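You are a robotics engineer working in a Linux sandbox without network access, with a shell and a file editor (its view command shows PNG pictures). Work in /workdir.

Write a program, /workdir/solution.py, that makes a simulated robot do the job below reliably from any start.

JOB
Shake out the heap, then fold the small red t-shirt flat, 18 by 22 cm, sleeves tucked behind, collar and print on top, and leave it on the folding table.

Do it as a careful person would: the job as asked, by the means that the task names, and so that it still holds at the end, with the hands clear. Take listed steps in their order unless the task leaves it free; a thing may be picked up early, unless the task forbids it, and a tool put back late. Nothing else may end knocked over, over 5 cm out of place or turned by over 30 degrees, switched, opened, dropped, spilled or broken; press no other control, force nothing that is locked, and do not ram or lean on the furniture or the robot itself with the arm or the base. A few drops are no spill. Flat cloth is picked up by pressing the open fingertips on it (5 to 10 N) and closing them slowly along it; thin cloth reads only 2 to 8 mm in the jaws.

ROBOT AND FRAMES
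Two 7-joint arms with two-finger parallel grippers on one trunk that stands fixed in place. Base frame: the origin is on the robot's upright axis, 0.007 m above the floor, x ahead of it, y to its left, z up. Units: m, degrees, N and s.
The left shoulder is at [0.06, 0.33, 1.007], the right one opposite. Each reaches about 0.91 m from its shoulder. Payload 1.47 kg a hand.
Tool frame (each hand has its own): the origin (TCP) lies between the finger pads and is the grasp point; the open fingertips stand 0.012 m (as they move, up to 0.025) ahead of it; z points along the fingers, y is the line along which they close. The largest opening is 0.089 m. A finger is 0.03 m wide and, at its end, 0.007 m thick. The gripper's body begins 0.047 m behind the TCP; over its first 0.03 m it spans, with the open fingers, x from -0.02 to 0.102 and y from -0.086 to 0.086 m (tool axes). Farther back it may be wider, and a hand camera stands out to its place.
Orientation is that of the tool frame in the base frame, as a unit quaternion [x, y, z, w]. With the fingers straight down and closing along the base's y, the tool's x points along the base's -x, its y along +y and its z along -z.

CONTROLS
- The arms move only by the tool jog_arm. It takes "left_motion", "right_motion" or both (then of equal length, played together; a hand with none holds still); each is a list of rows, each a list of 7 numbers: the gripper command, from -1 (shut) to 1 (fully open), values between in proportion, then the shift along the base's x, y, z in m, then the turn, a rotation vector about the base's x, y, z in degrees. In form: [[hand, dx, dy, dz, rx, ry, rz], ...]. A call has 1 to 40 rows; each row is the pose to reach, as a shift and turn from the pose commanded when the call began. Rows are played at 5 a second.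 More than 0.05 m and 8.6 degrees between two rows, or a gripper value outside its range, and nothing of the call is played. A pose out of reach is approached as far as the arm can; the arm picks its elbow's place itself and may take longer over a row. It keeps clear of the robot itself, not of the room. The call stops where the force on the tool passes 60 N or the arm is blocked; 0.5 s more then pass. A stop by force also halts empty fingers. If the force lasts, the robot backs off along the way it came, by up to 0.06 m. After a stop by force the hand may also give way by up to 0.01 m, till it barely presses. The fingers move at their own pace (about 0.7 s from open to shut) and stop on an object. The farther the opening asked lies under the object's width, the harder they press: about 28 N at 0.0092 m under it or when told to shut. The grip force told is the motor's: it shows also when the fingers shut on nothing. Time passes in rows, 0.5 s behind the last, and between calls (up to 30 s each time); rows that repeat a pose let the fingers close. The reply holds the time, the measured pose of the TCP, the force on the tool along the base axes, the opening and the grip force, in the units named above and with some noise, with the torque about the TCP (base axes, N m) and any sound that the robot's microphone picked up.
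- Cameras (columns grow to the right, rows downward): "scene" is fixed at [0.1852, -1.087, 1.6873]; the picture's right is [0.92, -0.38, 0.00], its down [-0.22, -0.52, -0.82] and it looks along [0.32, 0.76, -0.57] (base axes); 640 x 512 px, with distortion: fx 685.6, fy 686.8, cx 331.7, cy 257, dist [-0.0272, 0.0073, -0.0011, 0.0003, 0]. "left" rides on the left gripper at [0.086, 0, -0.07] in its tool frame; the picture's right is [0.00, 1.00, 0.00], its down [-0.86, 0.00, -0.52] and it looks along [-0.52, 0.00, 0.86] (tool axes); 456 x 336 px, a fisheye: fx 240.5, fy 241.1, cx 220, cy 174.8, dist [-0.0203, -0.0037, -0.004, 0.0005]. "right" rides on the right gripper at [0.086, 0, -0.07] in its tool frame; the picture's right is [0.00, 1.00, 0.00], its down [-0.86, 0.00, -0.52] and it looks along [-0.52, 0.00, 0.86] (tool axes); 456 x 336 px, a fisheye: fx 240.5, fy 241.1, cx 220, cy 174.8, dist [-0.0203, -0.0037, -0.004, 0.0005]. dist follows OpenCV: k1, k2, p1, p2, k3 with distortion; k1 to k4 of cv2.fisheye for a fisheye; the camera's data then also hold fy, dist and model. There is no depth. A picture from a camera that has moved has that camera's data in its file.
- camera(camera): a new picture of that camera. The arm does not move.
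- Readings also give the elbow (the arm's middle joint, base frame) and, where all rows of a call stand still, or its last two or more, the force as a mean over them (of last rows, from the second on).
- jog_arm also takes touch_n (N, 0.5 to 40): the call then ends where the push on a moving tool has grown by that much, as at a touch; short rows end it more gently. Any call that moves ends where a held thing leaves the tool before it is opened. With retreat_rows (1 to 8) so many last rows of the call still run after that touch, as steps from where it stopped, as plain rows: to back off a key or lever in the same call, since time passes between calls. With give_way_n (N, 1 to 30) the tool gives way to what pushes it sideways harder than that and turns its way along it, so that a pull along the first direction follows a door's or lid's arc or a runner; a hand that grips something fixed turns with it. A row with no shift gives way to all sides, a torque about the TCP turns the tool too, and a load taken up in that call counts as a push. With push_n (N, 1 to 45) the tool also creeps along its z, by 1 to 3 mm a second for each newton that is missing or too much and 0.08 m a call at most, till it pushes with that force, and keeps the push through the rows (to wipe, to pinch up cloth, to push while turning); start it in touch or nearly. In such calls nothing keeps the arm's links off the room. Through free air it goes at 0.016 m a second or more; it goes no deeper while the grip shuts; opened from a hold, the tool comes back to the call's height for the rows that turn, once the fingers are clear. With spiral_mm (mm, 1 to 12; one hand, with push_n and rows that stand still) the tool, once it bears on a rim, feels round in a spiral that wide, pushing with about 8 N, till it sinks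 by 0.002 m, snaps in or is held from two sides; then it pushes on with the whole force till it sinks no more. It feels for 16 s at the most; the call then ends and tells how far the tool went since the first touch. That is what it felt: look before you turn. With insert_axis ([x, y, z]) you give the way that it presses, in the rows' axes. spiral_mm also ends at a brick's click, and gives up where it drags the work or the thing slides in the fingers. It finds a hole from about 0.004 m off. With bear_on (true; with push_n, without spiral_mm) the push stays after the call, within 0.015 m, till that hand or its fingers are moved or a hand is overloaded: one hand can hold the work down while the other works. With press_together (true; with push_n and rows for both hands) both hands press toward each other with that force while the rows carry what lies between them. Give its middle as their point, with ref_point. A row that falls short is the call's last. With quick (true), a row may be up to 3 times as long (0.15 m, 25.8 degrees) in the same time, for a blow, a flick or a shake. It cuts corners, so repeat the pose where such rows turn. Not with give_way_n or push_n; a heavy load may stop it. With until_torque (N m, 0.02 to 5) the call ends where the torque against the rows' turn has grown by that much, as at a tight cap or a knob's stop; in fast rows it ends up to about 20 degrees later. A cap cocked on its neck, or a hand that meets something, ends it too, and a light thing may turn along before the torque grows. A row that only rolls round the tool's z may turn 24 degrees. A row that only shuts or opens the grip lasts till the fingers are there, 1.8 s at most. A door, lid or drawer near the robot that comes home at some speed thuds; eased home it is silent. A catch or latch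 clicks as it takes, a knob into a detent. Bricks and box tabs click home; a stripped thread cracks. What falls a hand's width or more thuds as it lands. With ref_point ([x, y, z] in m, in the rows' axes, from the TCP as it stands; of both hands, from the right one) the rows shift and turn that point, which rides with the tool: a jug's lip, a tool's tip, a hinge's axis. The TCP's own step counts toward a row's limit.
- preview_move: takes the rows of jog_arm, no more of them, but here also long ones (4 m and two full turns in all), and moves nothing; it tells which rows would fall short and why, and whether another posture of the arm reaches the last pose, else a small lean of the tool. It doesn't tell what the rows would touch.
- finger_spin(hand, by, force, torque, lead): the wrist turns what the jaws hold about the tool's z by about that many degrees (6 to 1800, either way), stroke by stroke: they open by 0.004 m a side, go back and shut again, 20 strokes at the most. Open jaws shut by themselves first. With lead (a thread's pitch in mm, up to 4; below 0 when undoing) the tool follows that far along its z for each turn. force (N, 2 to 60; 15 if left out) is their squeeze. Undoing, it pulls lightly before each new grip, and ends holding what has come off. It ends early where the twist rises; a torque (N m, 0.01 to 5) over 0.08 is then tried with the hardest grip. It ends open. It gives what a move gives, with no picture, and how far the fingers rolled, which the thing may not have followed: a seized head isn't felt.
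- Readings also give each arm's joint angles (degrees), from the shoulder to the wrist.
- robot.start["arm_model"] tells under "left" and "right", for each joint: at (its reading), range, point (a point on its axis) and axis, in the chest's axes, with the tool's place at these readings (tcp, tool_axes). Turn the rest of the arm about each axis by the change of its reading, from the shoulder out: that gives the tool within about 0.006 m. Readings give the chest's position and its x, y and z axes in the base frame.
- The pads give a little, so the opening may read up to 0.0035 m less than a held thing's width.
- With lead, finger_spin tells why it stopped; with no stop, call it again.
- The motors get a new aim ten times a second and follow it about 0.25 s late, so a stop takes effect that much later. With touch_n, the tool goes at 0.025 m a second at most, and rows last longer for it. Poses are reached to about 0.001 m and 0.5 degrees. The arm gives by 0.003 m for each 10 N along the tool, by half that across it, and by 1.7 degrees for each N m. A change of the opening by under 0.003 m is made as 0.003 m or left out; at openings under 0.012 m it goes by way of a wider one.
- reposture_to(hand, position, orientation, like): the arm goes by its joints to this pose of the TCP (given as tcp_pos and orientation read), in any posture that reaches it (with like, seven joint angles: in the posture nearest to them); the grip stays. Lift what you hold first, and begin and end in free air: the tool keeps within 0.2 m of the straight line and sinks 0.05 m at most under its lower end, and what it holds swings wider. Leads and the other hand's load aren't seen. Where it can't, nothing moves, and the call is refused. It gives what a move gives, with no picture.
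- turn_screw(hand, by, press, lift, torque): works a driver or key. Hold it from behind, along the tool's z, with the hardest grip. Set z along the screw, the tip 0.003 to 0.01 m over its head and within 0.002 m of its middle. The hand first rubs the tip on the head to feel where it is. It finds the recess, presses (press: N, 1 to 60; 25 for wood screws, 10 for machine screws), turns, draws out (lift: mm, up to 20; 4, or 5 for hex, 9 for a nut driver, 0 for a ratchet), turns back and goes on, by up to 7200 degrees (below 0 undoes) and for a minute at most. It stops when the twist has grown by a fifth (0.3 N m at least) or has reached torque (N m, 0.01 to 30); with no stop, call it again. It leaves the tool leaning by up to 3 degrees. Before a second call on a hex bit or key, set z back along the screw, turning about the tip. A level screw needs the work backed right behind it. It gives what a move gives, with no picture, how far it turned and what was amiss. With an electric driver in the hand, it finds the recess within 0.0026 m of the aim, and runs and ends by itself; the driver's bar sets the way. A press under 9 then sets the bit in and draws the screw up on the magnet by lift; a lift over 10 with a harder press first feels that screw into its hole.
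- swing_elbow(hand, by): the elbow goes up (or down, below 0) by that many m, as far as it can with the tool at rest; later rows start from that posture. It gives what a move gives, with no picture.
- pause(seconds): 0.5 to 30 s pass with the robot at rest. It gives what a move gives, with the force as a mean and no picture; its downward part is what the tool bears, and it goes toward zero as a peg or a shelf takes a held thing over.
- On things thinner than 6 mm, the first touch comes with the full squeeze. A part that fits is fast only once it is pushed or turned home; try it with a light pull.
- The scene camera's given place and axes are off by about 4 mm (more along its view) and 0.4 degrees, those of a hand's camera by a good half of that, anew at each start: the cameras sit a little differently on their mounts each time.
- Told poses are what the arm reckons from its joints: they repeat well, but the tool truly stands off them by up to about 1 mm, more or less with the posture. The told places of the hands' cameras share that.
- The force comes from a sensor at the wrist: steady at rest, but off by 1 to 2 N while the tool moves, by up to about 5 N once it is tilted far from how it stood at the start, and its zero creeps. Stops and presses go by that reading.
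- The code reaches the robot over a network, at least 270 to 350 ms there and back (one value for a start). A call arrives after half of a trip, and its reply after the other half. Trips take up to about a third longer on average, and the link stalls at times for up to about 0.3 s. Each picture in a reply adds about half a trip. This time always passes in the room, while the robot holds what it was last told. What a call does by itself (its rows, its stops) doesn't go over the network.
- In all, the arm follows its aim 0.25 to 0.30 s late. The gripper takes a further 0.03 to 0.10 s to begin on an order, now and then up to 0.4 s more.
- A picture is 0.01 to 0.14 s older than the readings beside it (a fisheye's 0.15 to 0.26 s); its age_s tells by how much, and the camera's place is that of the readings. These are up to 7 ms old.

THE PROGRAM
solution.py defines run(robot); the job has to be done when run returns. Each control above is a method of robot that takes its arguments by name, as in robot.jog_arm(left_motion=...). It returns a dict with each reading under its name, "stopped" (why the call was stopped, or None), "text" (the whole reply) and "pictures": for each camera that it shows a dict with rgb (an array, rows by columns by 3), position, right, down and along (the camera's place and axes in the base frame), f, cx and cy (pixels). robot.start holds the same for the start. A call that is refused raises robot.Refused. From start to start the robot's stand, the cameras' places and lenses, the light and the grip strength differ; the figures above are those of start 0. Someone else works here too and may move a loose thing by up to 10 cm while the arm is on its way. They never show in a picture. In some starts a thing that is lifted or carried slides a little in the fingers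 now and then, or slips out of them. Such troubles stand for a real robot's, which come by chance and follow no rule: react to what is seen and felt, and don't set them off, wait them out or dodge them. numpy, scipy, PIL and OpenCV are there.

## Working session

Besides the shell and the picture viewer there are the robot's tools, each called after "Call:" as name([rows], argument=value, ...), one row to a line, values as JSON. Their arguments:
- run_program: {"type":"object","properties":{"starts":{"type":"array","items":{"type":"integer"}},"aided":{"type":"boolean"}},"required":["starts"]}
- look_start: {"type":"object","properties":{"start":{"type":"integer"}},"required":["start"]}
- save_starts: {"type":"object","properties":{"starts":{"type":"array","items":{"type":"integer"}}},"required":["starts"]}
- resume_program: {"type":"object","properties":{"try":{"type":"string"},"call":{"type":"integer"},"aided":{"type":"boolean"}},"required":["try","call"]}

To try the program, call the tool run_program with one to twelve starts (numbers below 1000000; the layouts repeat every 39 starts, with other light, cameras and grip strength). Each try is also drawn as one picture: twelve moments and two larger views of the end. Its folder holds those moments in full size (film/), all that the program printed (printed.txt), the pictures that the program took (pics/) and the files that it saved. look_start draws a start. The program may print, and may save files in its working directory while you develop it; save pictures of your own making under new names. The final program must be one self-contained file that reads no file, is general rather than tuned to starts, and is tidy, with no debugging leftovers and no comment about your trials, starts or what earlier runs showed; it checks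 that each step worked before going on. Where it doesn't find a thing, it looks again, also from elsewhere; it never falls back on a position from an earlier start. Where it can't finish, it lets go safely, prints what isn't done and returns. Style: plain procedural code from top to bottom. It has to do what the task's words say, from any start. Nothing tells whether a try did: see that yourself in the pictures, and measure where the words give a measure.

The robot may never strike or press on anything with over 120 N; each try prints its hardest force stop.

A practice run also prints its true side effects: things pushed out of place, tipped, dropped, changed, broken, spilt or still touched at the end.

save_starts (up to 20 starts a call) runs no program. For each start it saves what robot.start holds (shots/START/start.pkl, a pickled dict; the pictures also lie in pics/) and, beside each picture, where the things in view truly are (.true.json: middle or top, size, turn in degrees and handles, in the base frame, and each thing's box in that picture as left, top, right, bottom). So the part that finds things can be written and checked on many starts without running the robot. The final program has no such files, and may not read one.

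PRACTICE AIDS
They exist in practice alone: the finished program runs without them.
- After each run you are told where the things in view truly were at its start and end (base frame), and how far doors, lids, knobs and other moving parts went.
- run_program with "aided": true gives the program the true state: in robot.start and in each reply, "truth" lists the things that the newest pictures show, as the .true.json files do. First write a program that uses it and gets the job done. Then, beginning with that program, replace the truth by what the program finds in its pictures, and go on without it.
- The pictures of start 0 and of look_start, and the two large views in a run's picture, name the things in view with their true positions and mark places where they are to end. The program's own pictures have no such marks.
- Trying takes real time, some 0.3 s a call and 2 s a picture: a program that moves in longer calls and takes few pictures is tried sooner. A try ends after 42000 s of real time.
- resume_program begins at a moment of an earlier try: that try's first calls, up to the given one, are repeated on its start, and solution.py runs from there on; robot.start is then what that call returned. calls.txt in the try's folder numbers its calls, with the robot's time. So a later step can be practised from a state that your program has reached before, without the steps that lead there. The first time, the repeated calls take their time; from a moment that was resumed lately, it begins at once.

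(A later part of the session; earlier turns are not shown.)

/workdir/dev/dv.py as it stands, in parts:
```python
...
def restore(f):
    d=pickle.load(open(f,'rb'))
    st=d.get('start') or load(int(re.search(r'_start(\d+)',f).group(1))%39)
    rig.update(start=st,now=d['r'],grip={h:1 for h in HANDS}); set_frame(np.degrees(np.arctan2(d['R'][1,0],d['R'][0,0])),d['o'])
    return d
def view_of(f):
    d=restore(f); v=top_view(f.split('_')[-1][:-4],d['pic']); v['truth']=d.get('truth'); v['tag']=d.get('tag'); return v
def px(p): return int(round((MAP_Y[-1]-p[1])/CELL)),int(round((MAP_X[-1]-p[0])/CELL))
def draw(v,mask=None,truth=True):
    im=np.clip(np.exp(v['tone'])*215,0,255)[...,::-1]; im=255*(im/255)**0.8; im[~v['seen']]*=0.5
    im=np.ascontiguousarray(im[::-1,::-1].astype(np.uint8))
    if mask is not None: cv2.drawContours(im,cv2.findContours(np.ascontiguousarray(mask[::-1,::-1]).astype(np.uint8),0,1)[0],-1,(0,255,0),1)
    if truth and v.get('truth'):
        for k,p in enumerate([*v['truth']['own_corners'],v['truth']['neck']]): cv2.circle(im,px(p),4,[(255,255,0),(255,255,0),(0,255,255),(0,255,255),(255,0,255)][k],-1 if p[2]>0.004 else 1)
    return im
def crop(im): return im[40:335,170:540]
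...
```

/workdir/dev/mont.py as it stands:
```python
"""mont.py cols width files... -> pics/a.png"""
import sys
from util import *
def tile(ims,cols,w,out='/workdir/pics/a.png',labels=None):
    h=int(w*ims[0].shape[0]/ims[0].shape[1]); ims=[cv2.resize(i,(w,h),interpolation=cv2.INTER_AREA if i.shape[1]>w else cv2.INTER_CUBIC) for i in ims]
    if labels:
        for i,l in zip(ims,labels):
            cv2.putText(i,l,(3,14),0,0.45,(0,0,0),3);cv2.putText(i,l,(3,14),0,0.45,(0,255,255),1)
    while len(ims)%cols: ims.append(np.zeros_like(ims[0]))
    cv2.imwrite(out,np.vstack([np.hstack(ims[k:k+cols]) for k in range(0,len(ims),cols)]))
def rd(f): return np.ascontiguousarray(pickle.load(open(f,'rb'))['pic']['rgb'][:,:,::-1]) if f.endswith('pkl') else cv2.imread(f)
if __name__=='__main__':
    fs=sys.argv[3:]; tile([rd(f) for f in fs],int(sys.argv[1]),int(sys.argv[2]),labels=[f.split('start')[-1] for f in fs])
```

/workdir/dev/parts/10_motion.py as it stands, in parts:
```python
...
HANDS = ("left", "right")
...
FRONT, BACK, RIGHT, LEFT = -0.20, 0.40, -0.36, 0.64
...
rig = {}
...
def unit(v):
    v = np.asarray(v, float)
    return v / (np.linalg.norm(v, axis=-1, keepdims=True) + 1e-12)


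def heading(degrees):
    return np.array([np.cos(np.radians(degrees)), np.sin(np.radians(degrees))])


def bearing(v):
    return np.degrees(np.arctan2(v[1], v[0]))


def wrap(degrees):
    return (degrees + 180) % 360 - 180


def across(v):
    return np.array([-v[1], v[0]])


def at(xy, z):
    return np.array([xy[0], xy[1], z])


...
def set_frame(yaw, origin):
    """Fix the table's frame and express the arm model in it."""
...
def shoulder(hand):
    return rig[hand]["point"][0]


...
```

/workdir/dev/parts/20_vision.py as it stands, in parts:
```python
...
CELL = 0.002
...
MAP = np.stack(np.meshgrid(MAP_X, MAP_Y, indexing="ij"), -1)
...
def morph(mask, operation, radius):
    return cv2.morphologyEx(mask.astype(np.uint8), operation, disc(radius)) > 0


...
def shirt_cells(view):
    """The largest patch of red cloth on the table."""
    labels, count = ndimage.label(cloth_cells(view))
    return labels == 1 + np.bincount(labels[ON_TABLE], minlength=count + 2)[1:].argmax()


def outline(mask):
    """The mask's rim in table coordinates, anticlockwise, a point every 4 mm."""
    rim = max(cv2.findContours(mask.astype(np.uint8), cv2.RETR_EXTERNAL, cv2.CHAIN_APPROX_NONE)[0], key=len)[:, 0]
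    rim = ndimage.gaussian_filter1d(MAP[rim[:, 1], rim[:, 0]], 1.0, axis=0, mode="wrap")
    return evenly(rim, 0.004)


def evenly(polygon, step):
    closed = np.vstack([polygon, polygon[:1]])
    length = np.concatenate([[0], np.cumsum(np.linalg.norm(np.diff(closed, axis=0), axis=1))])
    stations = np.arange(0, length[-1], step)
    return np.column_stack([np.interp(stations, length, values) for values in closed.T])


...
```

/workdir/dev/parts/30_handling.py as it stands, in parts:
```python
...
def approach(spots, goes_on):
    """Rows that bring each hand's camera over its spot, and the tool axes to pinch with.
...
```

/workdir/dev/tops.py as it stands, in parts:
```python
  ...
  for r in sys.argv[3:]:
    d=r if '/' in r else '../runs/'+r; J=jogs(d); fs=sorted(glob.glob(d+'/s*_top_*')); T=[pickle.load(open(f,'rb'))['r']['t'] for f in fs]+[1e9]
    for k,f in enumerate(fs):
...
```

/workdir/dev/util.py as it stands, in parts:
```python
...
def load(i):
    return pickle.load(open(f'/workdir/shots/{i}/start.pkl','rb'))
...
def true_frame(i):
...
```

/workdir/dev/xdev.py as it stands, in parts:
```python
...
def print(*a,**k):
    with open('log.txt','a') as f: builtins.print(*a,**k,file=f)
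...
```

View /workdir/pics/a.png

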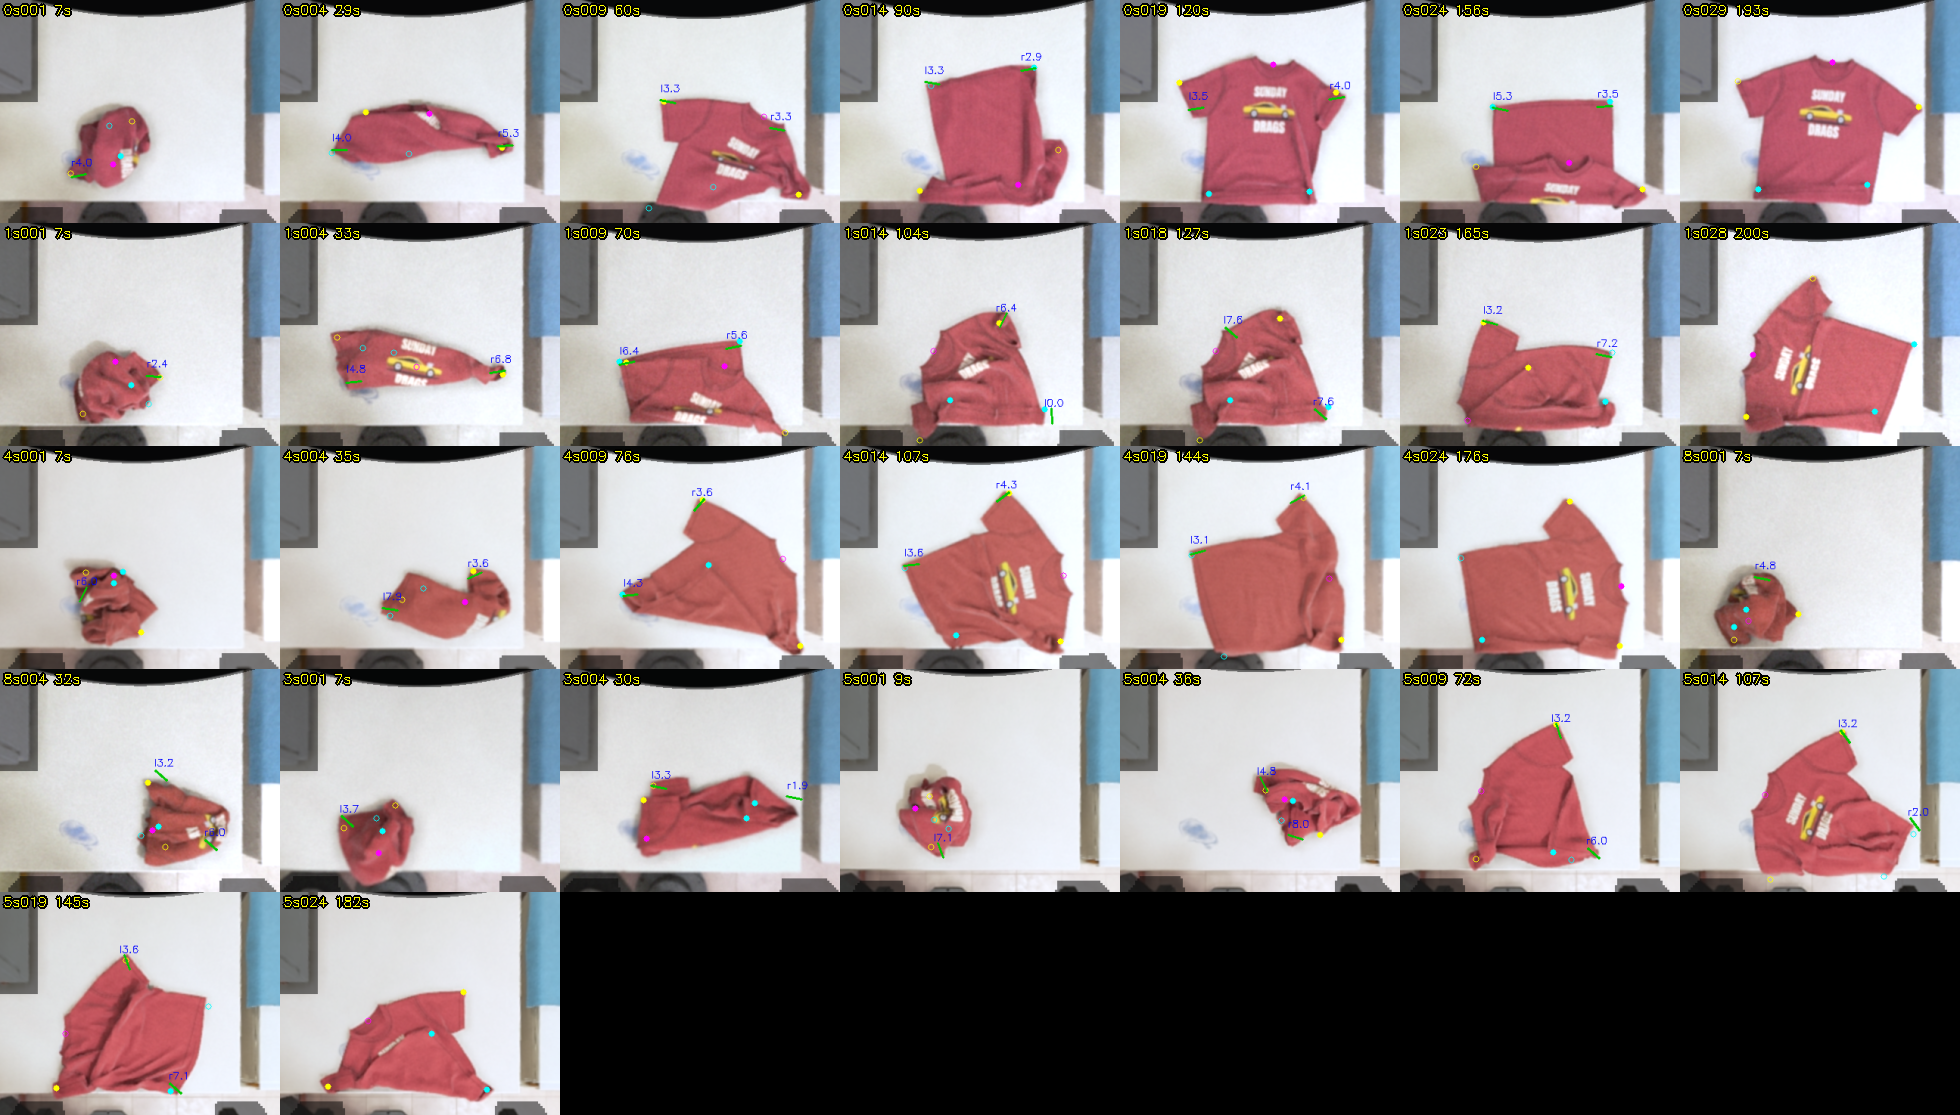

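```bash
cd /workdir/dev; python3 tops.py 7 280 011_start2 011_start6 011_start7 011_start10 011_start11 011_start20 2>&1 | tail -3; head -5 ../runs/010_start1/calls.txt; wc -l ../runs/010_start1/calls.txt; ls ../runs/010_start1; grep -n camera ../runs/011_start0/calls.txt | head -30
```

```text
1 2.5 s jog_arm
2 5.2 s jog_arm
3 5.5 s camera
4 8.7 s jog_arm
5 10.6 s jog_arm
85 ../runs/010_start1/calls.txt
calls.txt
film
film.png
log.txt
pics
printed.txt
s001_scene.pkl
s002_scene.pkl
s003_scene.pkl
s004_scene.pkl
s005_scene.pkl
s006_right.pkl
s007_scene.pkl
s008_right.pkl
s009_right.pkl
s010_scene.pkl
s011_right.pkl
s012_scene.pkl
s013_right.pkl
s014_right.pkl
s015_scene.pkl
s016_right.pkl
s017_scene.pkl
s018_right.pkl
s019_right.pkl
s020_scene.pkl
s021_right.pkl
solution.py
4:4 7.5 s camera
5:5 8.0 s camera
7:7 10.8 s camera
15:15 29.1 s camera
16:16 29.6 s camera
18:18 33.0 s camera
19:19 33.6 s camera
26:26 48.6 s camera
31:31 59.8 s camera
32:32 60.3 s camera
34:34 63.0 s camera
35:35 63.6 s camera
42:42 79.7 s camera
47:47 90.0 s camera
48:48 90.5 s camera
50:50 93.3 s camera
51:51 93.9 s camera
58:58 110.2 s camera
63:63 120.8 s camera
64:64 121.3 s camera
66:66 129.5 s camera
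67:67 130.1 s camera
74:74 145.9 s camera
79:79 156.8 s camera
80:80 157.3 s camera
82:82 160.7 s camera
83:83 161.3 s camera
90:90 181.6 s camera
95:95 193.3 s camera
96:96 193.8 s camera
```

View /workdir/pics/a.png

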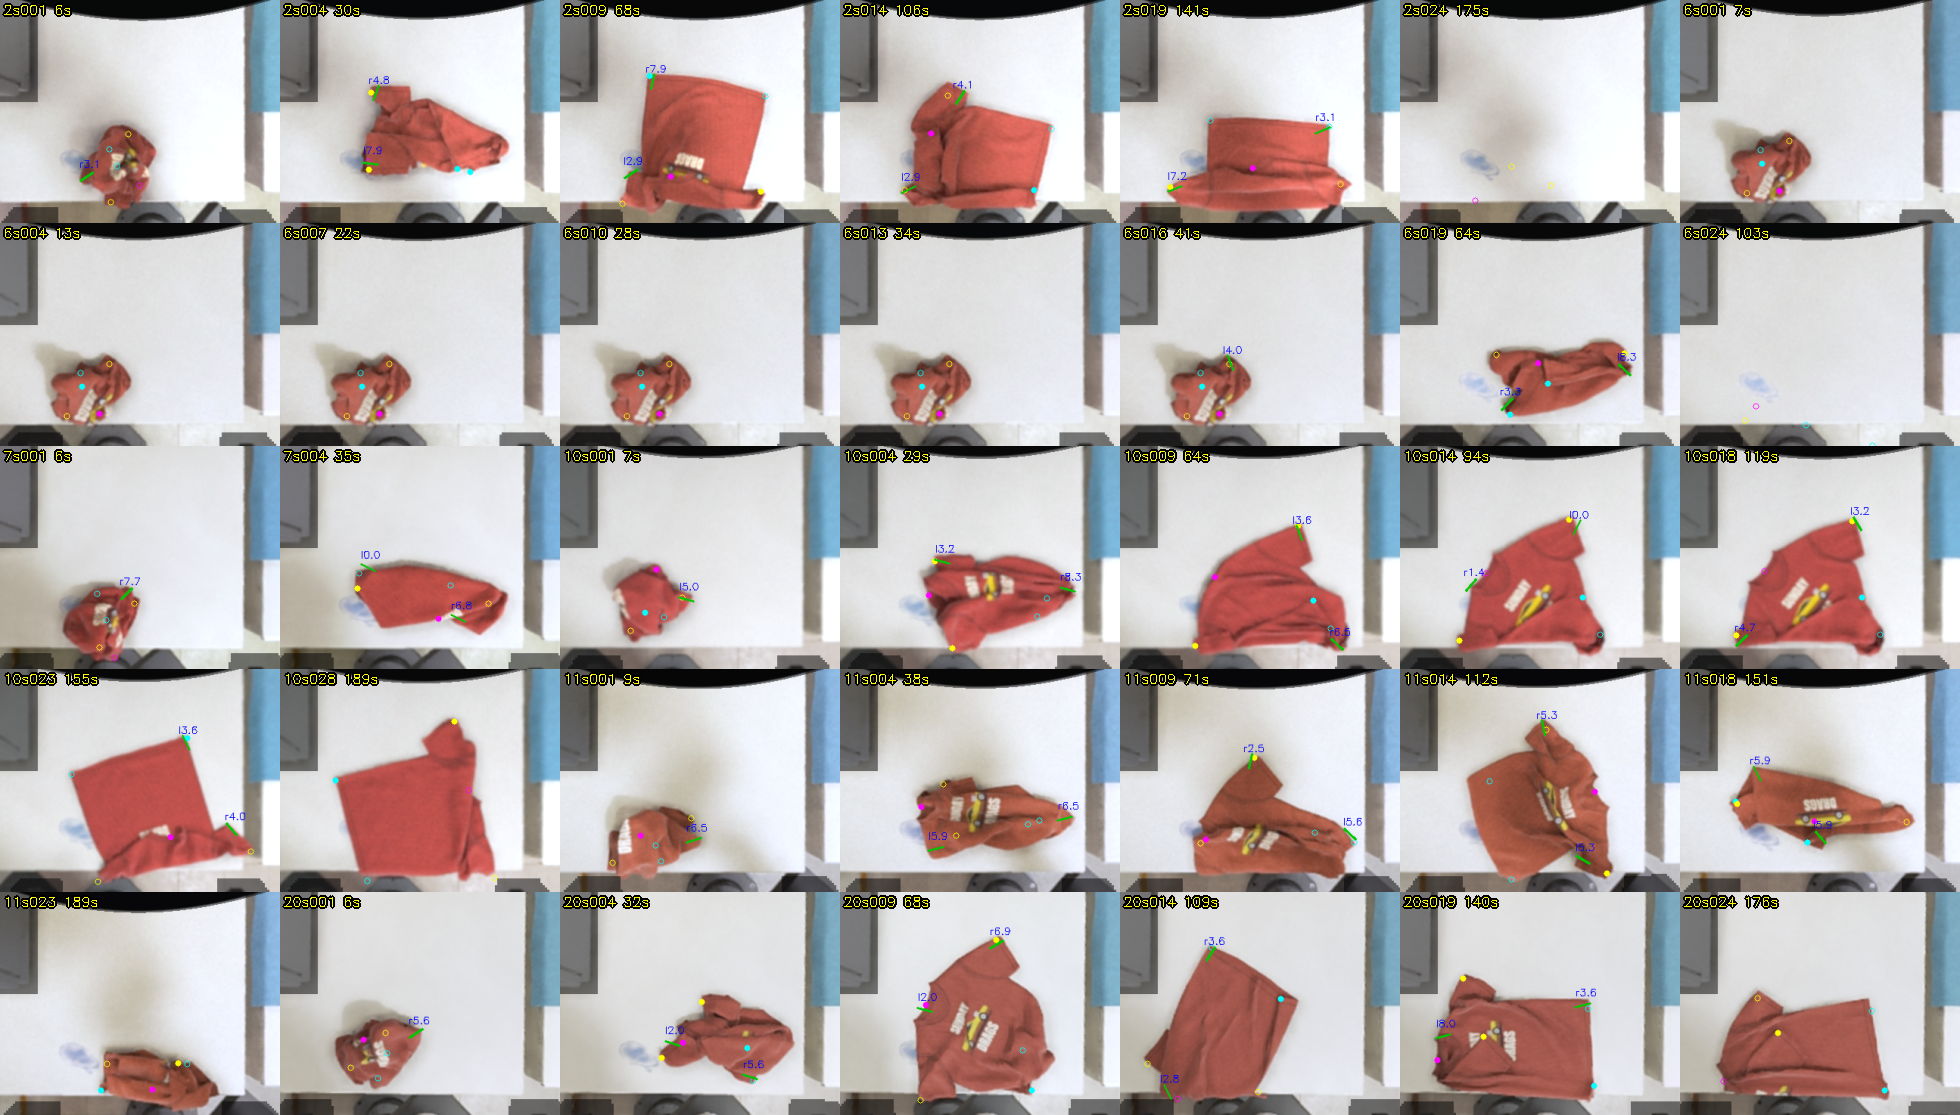

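```bash
cd /workdir/dev; cat > parts/25_shirt.py <<'EOF'


# ---------------------------------------------------------------- recognising the shirt

# The shirt's cut as it lies face down: x from the hem to the collar, y to the wearer's left.
LENGTH = 0.42
HALF_CUT = {"hem": (0.0, 0.155), "armpit": (0.247, 0.152), "cuff": (0.233, 0.196), "sleeve": (0.315, 0.246),
            "shoulder": (0.378, 0.15), "collar": (LENGTH, 0.048), "neck": (0.404, 0.026)}
CUT = np.vstack([np.array(list(HALF_CUT.values())) * [1, -1], list(HALF_CUT.values())[::-1]])
CUT_RIM = evenly(CUT, 0.004)
CUT_TREE = cKDTree(CUT_RIM)
PRINT_MIDDLE, PRINT_SIZE = np.array([0.287, 0.0]), np.array([0.115, 0.135])


def normals_of(rim):
    return -across(unit(np.roll(rim, -2, 0) - np.roll(rim, 2, 0)).T).T


def spun(points, degrees):
    return np.asarray(points) @ np.array([heading(degrees), heading(degrees + 90)])


def placed(lie, points):
    """Where points of the cut are on the table when the shirt lies so."""
    return lie["hem"] + lie["size"] * spun(points, lie["angle"])


def on_cut(lie, points):
    return spun(points - lie["hem"], -lie["angle"]) / lie["size"]


def cells_within(polygon):
    corners = np.round((polygon - MAP[0, 0]) / CELL).astype(np.int32)[:, ::-1]
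    return cv2.fillPoly(np.zeros(MAP.shape[:2], np.uint8), [corners], 1) > 0


def print_cells(view):
    """Cells of the shirt that show the white lettering or the yellow car."""
    green, inner = view["tone"][..., 1], morph(view["shirt"], cv2.MORPH_ERODE, 0.006) & view["seen"]
    return inner & (green > 0.45 * np.median(green[view["shirt"]]))


def likely_lies(rim, weight):
    """Placements of the cut that many stretches of a rim vote for."""
    normals, lies = normals_of(rim), []
    for angle in range(0, 360, 5):
        mine, its = np.nonzero(normals @ spun(normals_of(CUT_RIM), angle).T > 0.95)
        cells = np.round((rim[mine] - spun(CUT_RIM[its] - [0.24, 0], angle)) / 0.005).astype(int)
        low = cells.min(0)
        votes = np.zeros(cells.max(0) - low + 1, np.float32)
        np.add.at(votes, tuple((cells - low).T), weight[mine])
        votes = cv2.GaussianBlur(votes, (0, 0), 1.3)
        middle = (np.unravel_index(votes.argmax(), votes.shape) + low) * 0.005
        lies.append((votes.max(), {"hem": middle - 0.24 * heading(angle), "angle": angle, "size": 1.0}))
    return [lie for _, lie in sorted(lies, key=lambda option: -option[0])[:36]]


def agreement(lie, rim, slack):
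    """For each rim point: how well it lies on the cut's rim, how far outside that it is, and the normal there."""
    points = on_cut(lie, rim)
    nearest = CUT_TREE.query(points)[1]
    normals = normals_of(CUT_RIM)[nearest]
    offset = points - CUT_RIM[nearest]
    aligned = np.clip(((normals_of(points) * normals).sum(1) - 0.75) / 0.2, 0, 1)
    return aligned * np.exp(-(offset ** 2).sum(1) / (2 * slack ** 2)), (offset * normals).sum(1), normals


def refined(lie, rim, weight):
    """The lie shifted, turned and sized to fit the rim closely."""
    for slack in (0.012, 0.01, 0.008, 0.006, 0.006):
        match, outside, normals = agreement(lie, rim, slack)
        points = on_cut(lie, rim)
        slopes = np.column_stack([normals, (across(points.T).T * normals).sum(1), (points * normals).sum(1)])
        weighted = slopes.T * match * weight
        step = np.linalg.solve(weighted @ slopes + np.diag([0.3, 0.3, 0.02, 0.6]),
                               weighted @ outside + [0, 0, 0, 0.6 * (1 - lie["size"])])
        lie = {"hem": placed(lie, step[:2]), "angle": lie["angle"] + np.degrees(step[2]),
               "size": float(np.clip(lie["size"] + step[3], 0.93, 1.07))}
    return lie


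def recognise(view):
    """How the shirt's flat part lies: place, turn and size, which face is up, and how sure that is."""
    rim = outline(view["shirt"])
    weight = np.interp(rim[:, 0], [FRONT + 0.03, FRONT + 0.07], [0.25, 1.0])
    printed, best = print_cells(view), None
    for lie in likely_lies(rim, weight):
        lie = refined(lie, rim, weight)
        match = agreement(lie, rim, 0.007)[0]
        run = ndimage.uniform_filter1d(match, 25, mode="wrap")
        stray = view["shirt"] & ~morph(cells_within(placed(lie, CUT)), cv2.MORPH_DILATE, 0.012)
        zone = cells_within(placed(lie, PRINT_MIDDLE + 0.58 * PRINT_SIZE * [(1, 1), (-1, 1), (-1, -1), (1, -1)]))
        shown, astray = (printed & zone).sum() * CELL ** 2, (printed & ~zone).sum() * CELL ** 2
        score = 0.004 * (match * run) @ weight - 12 * stray.sum() * CELL ** 2 + 40 * shown - 20 * astray
        if best is None or score > best["score"]:
            best = {**lie, "score": score, "face_up": shown > 0.0002, "rim": rim, "match": match}
    return best
EOF
cat > mkset.py <<'EOF'
"""mkset.py out runs... : cache top views"""
from dv import *
S={}
for r in sys.argv[2:]:
    last=None
    for f in sorted(glob.glob(r+'/s*_top_*')):
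        v=view_of(f); v['shirt']=shirt_cells(v)
        if v['shirt'].sum()<2000 or (last is not None and (last^v['shirt']).sum()<500): continue
        last=v['shirt']; v['tone']=v['tone'].astype('f2'); v.pop('rgb'); v['file']=f; S[f.split('start')[-1].split('_')[0].replace('/','')]=v
pickle.dump(S,open(sys.argv[1],'wb')); print(len(S))
EOF
cat > tp.py <<'EOF'
from dv import *
import time
S=pickle.load(open(sys.argv[1],'rb')); ims=[];lab=[]; t=time.time()
for k,v in S.items():
    if (len(sys.argv)>4 and k not in sys.argv[4:]) or v['shirt'].sum()*4e-6<0.06: continue
    v['tone']=v['tone'].astype('f4'); L=recognise(v); im=draw(v)
    cv2.polylines(im,[np.array([px(p) for p in placed(L,CUT)])],True,(255,0,0) if L['face_up'] else (0,160,0),1)
    ims.append(crop(im)); lab.append(f"{k} {L['score']:.2f} x{L['size']:.2f} p{print_cells(v).sum()*0.04:.0f}")
print(time.time()-t,len(ims)); tile(ims,int(sys.argv[2]),int(sys.argv[3]),labels=lab)
EOF
python3 - <<'EOF'
from dv import *
m=cells_within(CUT); r=outline(m); print('area sign',np.sum(r[:,0]*np.roll(r[:,1],-1)-r[:,1]*np.roll(r[:,0],-1))/2, np.sum(CUT[:,0]*np.roll(CUT[:,1],-1)-CUT[:,1]*np.roll(CUT[:,0],-1))/2)
EOF
python3 mkset.py /tmp/s11.pk ../runs/011_start*; python3 tp.py /tmp/s11.pk 7 280
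```

```text
area sign 0.13963384271695187 0.13928100000000002
58
8.588185548782349 33
```

View /workdir/pics/a.png

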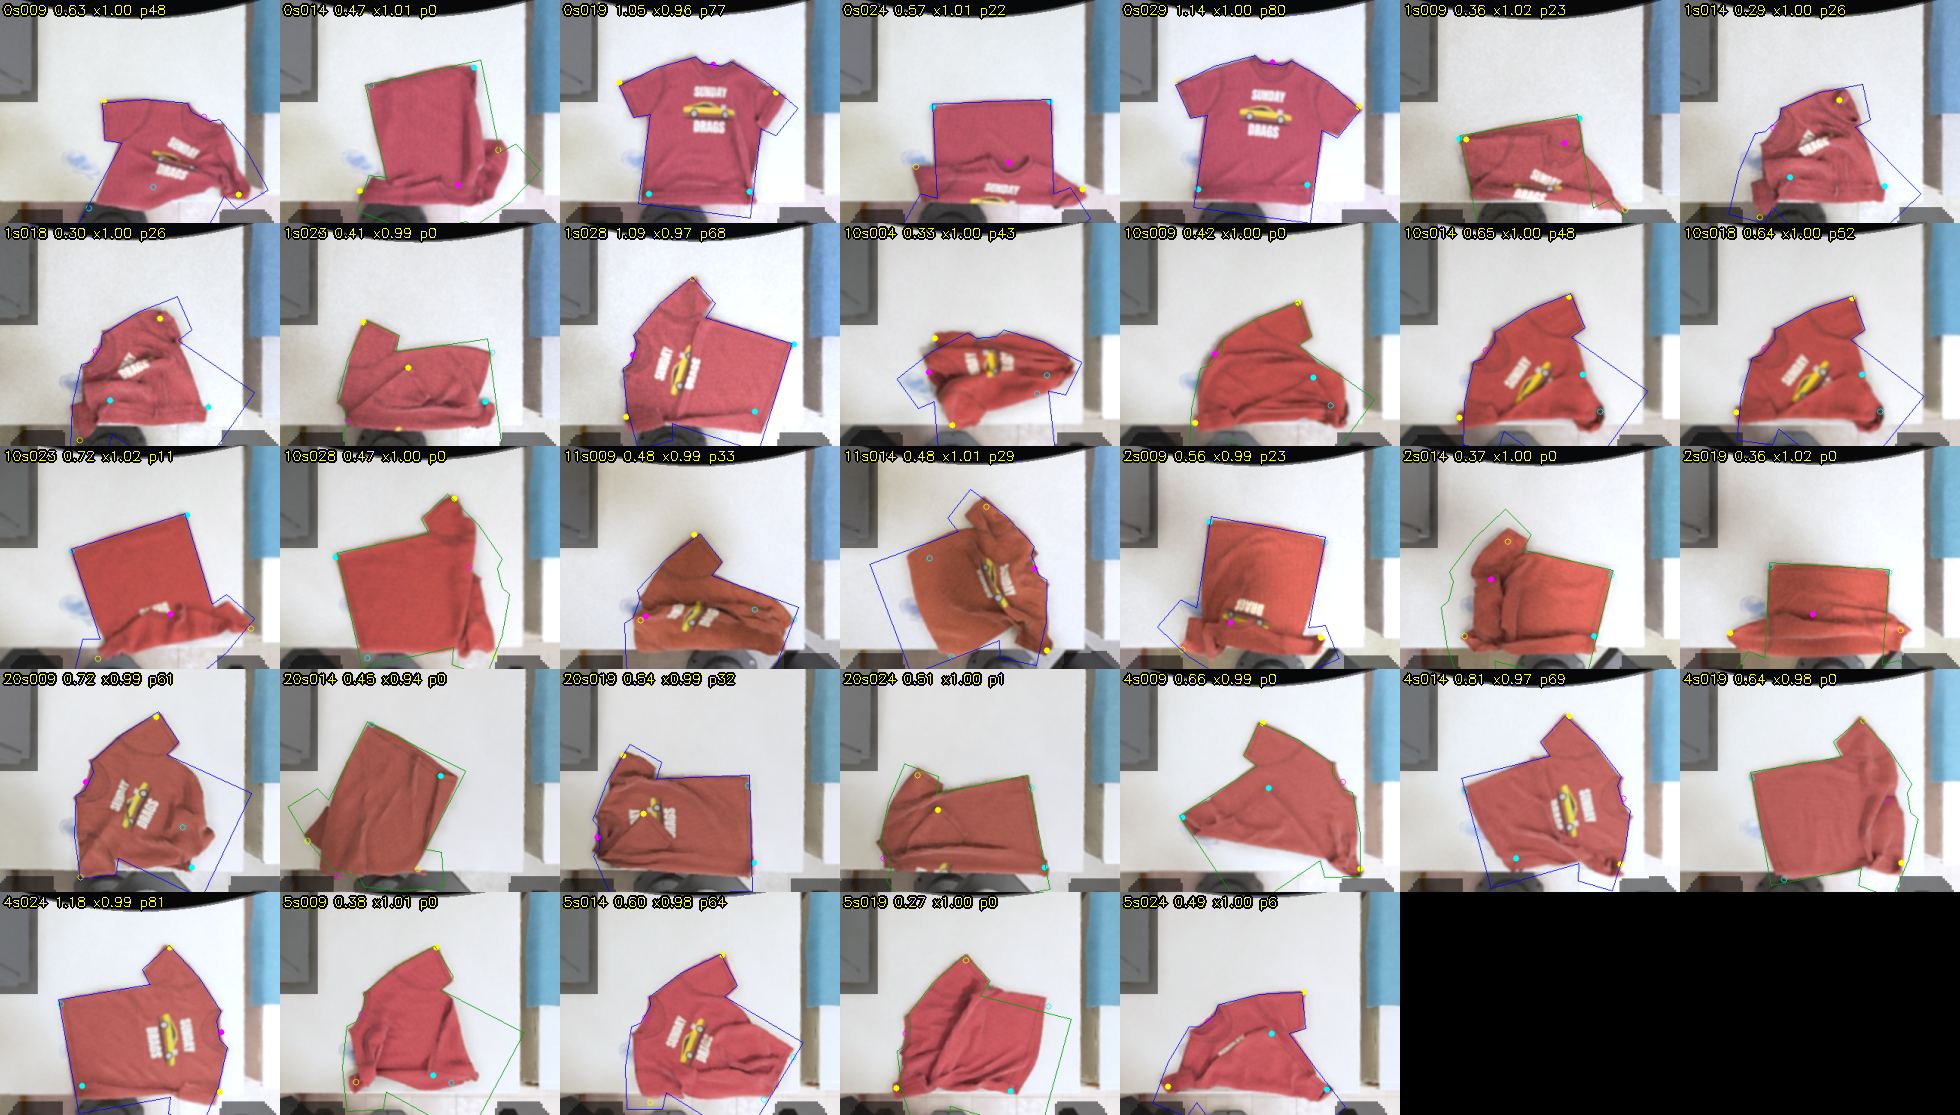

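```bash
cd /workdir/dev; python3 dv.py 5 390 ../runs/010_start1/s{006,008,009,011,013,014,016,018,019,021}_right.pkl; grep -n "def carry" -A32 e8.py | cut -c1-220
```

```text
3:def carry(h,p,q,closing,opening=0.04,lean=25,zend=0.045):
4-    play(next(pinch_plans(h,p,closing,opening)),quick=True)
5-    close([h]); status('pinched'); snap(h)
6-    M=tool_of(h); d=unit(q-p); D=np.linalg.norm(q-p); way=[]
7-    for s in (0.08,0.25,0.5,0.75,0.92,1):
8-        way.append((at(p+s*(q-p),0.028+s*(zend-0.028)+0.7*D*np.sqrt(s*(1-s))),turn(np.radians(lean*s)*at(across(d),0))@M,None))
9-    go({h:way},step=0.03)
10-    drop(h,0.03); snap()
11-def run(robot):
12-    pickstart(robot)
13-    ys={'left':0.04,'right':-0.228}
14-    V=[([.12,.13,0,-.07,0,.12,.14,.13,.13,.09,0],[.46,.45,.44,.44,.46,.43,.47,.41,.27,.14,.04]),
15-       ([.14,.14,.02,-.08,-.04,.10,.14,.14,.10,0],[.48,.48,.48,.48,.48,.46,.35,.21,.09,.04]),
16-       ([.22,.13,.02,-.06,.07,.21,.26,.20,.18,.10,0],[.44,.44,.44,.45,.45,.44,.46,.38,.26,.14,.04]),
17-       ([-.06,-.06,.08,.22,.28,.22,.13,0.05,0],[.46,.46,.46,.46,.38,.25,.14,.06,.04])]
18-    def fling(k):
19-        X,Z=V[k]
20-        go(seq(pose2(-0.05,0.25,ys),pose2(X[0]-0.17,Z[0],ys)),step=0.09,swing=20,quick=True,margin=0.003); t=rig['now']['t']
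21-        go(seq(*[pose2(x-0.17,z,ys) for x,z in zip(X[1:],Z[1:])]),step=0.148,swing=25,quick=True,margin=0.003)
22-        print('variant',k,'rows',len(X)-1,'took',rig['now']['t']-t); snap(); return rig['truth']['neck'][0]
23-    S=[fling(k) for k in range(len(V))]
24-    if S[-1]<max(S)-0.02: fling(int(np.argmax(S)))
25-    go({h:[(tcp_of(h)+0.001*UP,None,gripof(0.04),2),(tcp_of(h)+[-0.02,0,0.1],None,None)] for h in HANDS},margin=0.003)
26-    xpark('left')
27-    h='right'; xlook(h); snap()
28-    T=rig['truth']; C=T['own_corners'][:,:2]; print(C)
29-    for hem,sl,sg in((C[1],C[2],1),(C[0],C[3],-1)):
30-        m=shirt_cells(xlook(h)); P=MAP[m]
31-        for x in (0.09,-0.10):
32-            Q=P[np.abs(P[:,0]-x)<0.01]; e=Q[np.argmin(sg*Q[:,1])]; line=-0.094-sg*0.085
33-            p=e+[0,sg*0.012]; q=np.array([x,2*line-p[1]])
34-            carry(h,p,q,90)
35-    m=shirt_cells(xlook(h)); P=MAP[m]; Q=P[np.abs(P[:,1]+0.094)<0.02]
```

View /workdir/pics/a.png

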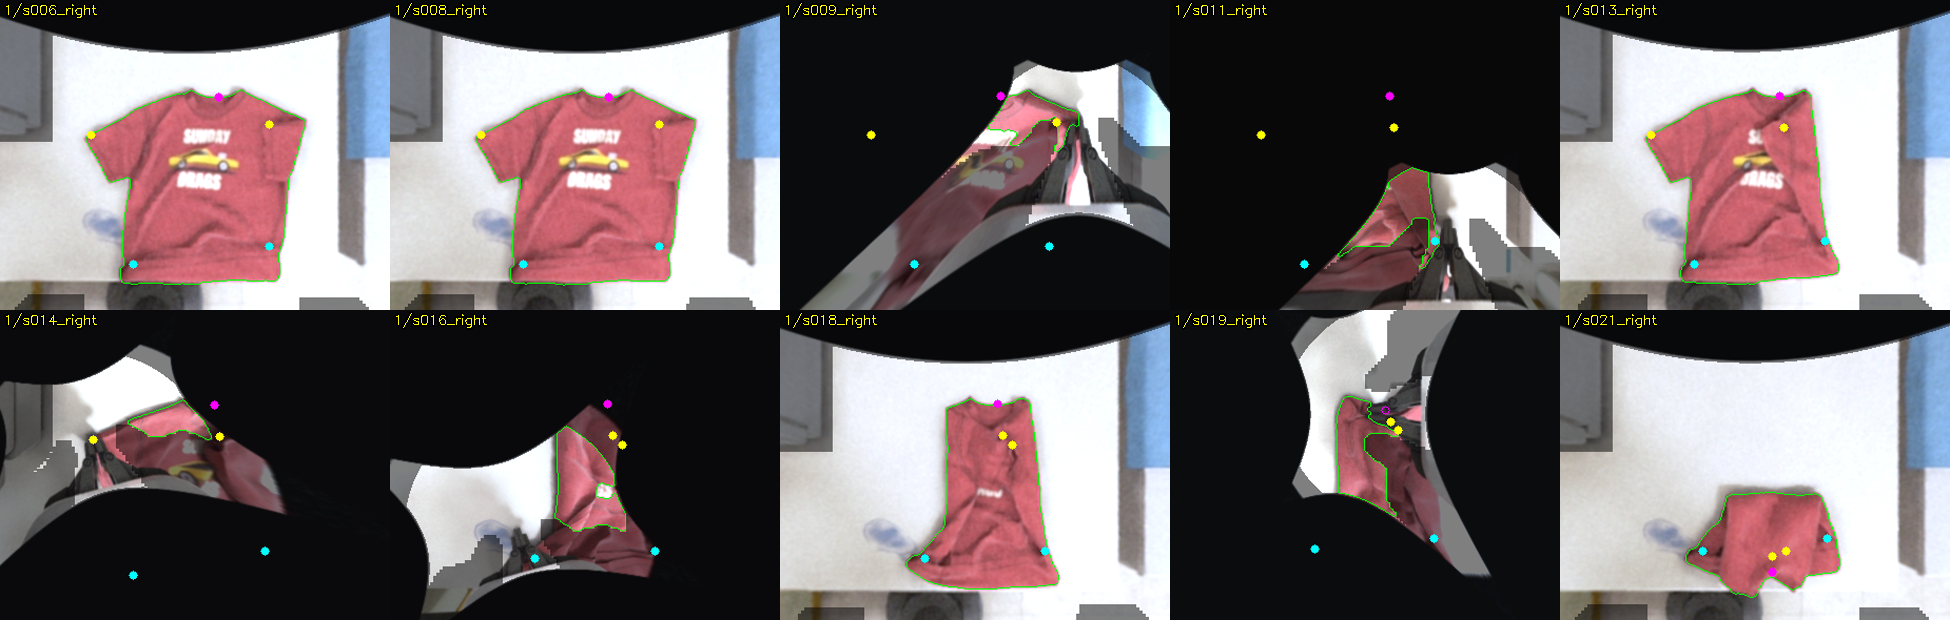

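```bash
cd /workdir/dev; cat > t10.py <<'EOF'
from dv import *
import time
def at_lookout(i):
    f=sorted(glob.glob(f'../runs/011_start{i}/s*_top_*'))[0]; restore(f); rig['near']=min(HANDS,key=lambda h:np.linalg.norm(shoulder(h)[:2]-[0,-0.05]))
def segd(a,b,c,d):
    s=np.linspace(0,1,12)[:,None]; return np.linalg.norm((a+s*(b-a))[:,None]-(c+s*(d-c)),axis=2).min()
if __name__=='__main__':
  for i in range(39):
    R,o=true_frame(i); rig['start']=load(i); set_frame(np.degrees(np.arctan2(R[1,0],R[0,0])),o); print(i,round(rig['yaw']),shoulder('left')[:2].round(2),shoulder('right')[:2].round(2),end=' | ' if i%3<2 else '\n')
  rng=np.random.default_rng(0); D=[]
  for i in (0,5,20,2):
    at_lookout(i); t=time.time()
    while time.time()-t<60:
        a,b=rng.uniform([-0.19,-0.34],[0.28,0.2],(2,2))
        if rng.random()<.6: (a if rng.random()<.5 else b)[0]=-0.17
        r=[np.linalg.norm(p-shoulder(h)[:2]) for h,p in zip(HANDS,(a,b))]
        if max(r)>0.87 or np.linalg.norm(a-b)<0.2: continue
        sp={h:dict(point=p,closing=bearing(a-b),leeway=90,opening=0.04) for h,p in zip(HANDS,(a,b))}
        ok=approach(sp,hoist_rows) is not None
        D.append((i,ok,max(r),segd(shoulder('left')[:2],a,shoulder('right')[:2],b),wrap(bearing(a-b)-90+rig['yaw']),segd(shoulder('left')[:2],a,np.array([.05,.23]),np.array([.4,.21])),*a,*b))
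  D=np.array(D); np.save('/tmp/feas.npy',D)
  for name,k,bins in(('reach',2,[0,.7,.78,.81,.83,.85,.87]),('seg',3,[0,.03,.06,.1,.14,.18,.25,1]),('ang',4,[-180,-120,-90,-60,0,60,90,120,180]),('warmer',5,[0,.05,.08,.11,.14,.2,1])):
    base={2:D[:,2]<.83,3:D[:,3]>.14,5:D[:,5]>.12}; base.pop(3 if k==4 else k); m=np.all(list(base.values()),0)
    print(name,[f"<{hi}:{int(D[s,1].sum())}/{s.sum()}" for lo,hi in zip(bins,bins[1:]) for s in [m&(D[:,k]>=lo)&(D[:,k]<hi)]])
EOF
python3 t10.py
```

```text
0 -1 [-0.58  0.44] [-0.57 -0.22] | 1 -3 [-0.58  0.44] [-0.54 -0.22] | 2 -49 [-0.91  0.12] [-0.41 -0.31]
3 52 [-0.35  0.26] [-0.87 -0.14] | 4 -4 [-0.58  0.45] [-0.54 -0.2 ] | 5 40 [-0.39  0.34] [-0.82 -0.16]
6 49 [-0.37  0.27] [-0.87 -0.16] | 7 -39 [-0.81  0.4 ] [-0.39 -0.12] | 8 -5 [-0.62  0.45] [-0.56 -0.21]
9 -7 [-0.64  0.45] [-0.56 -0.21] | 10 44 [-0.38  0.3 ] [-0.83 -0.18] | 11 -49 [-0.88  0.04] [-0.39 -0.39]
12 0 [-0.57  0.47] [-0.57 -0.19] | 13 48 [-0.36  0.29] [-0.85 -0.15] | 14 -6 [-0.63  0.45] [-0.56 -0.21]
15 2 [-0.56  0.43] [-0.58 -0.23] | 16 52 [-0.34  0.29] [-0.86 -0.11] | 17 -49 [-0.9   0.05] [-0.4  -0.39]
18 49 [-0.35  0.3 ] [-0.85 -0.13] | 19 -5 [-0.6   0.45] [-0.54 -0.21] | 20 -43 [-0.8   0.39] [-0.36 -0.09]
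21 -1 [-0.58  0.45] [-0.57 -0.21] | 22 47 [-0.35  0.3 ] [-0.83 -0.15] | 23 47 [-0.36  0.29] [-0.84 -0.16]
24 50 [-0.33  0.28] [-0.83 -0.15] | 25 1 [-0.57  0.44] [-0.58 -0.22] | 26 -4 [-0.59  0.45] [-0.55 -0.21]
27 48 [-0.36  0.29] [-0.85 -0.15] | 28 -5 [-0.6   0.45] [-0.54 -0.21] | 29 -43 [-0.82  0.39] [-0.37 -0.09]
30 -2 [-0.59  0.47] [-0.57 -0.19] | 31 47 [-0.36  0.31] [-0.84 -0.14] | 32 47 [-0.36  0.29] [-0.85 -0.16]
33 49 [-0.33  0.27] [-0.83 -0.16] | 34 0 [-0.57  0.43] [-0.57 -0.23] | 35 -3 [-0.59  0.46] [-0.55 -0.2 ]
36 51 [-0.32  0.28] [-0.84 -0.14] | 37 1 [-0.56  0.44] [-0.57 -0.22] | 38 -3 [-0.59  0.46] [-0.56 -0.2 ]
reach ['<0.7:61/62', '<0.78:68/72', '<0.81:18/18', '<0.83:14/16', '<0.85:13/15', '<0.87:5/11']
seg ['<0.03:12/66', '<0.06:11/30', '<0.1:15/23', '<0.14:11/22', '<0.18:14/18', '<0.25:51/54', '<1:96/96']
ang ['<-120:1/16', '<-90:4/10', '<-60:14/19', '<0:73/76', '<60:91/110', '<90:25/50', '<120:2/10', '<180:0/18']
warmer ['<0.05:0/4', '<0.08:0/11', '<0.11:7/10', '<0.14:12/12', '<0.2:26/26', '<1:128/135']
```

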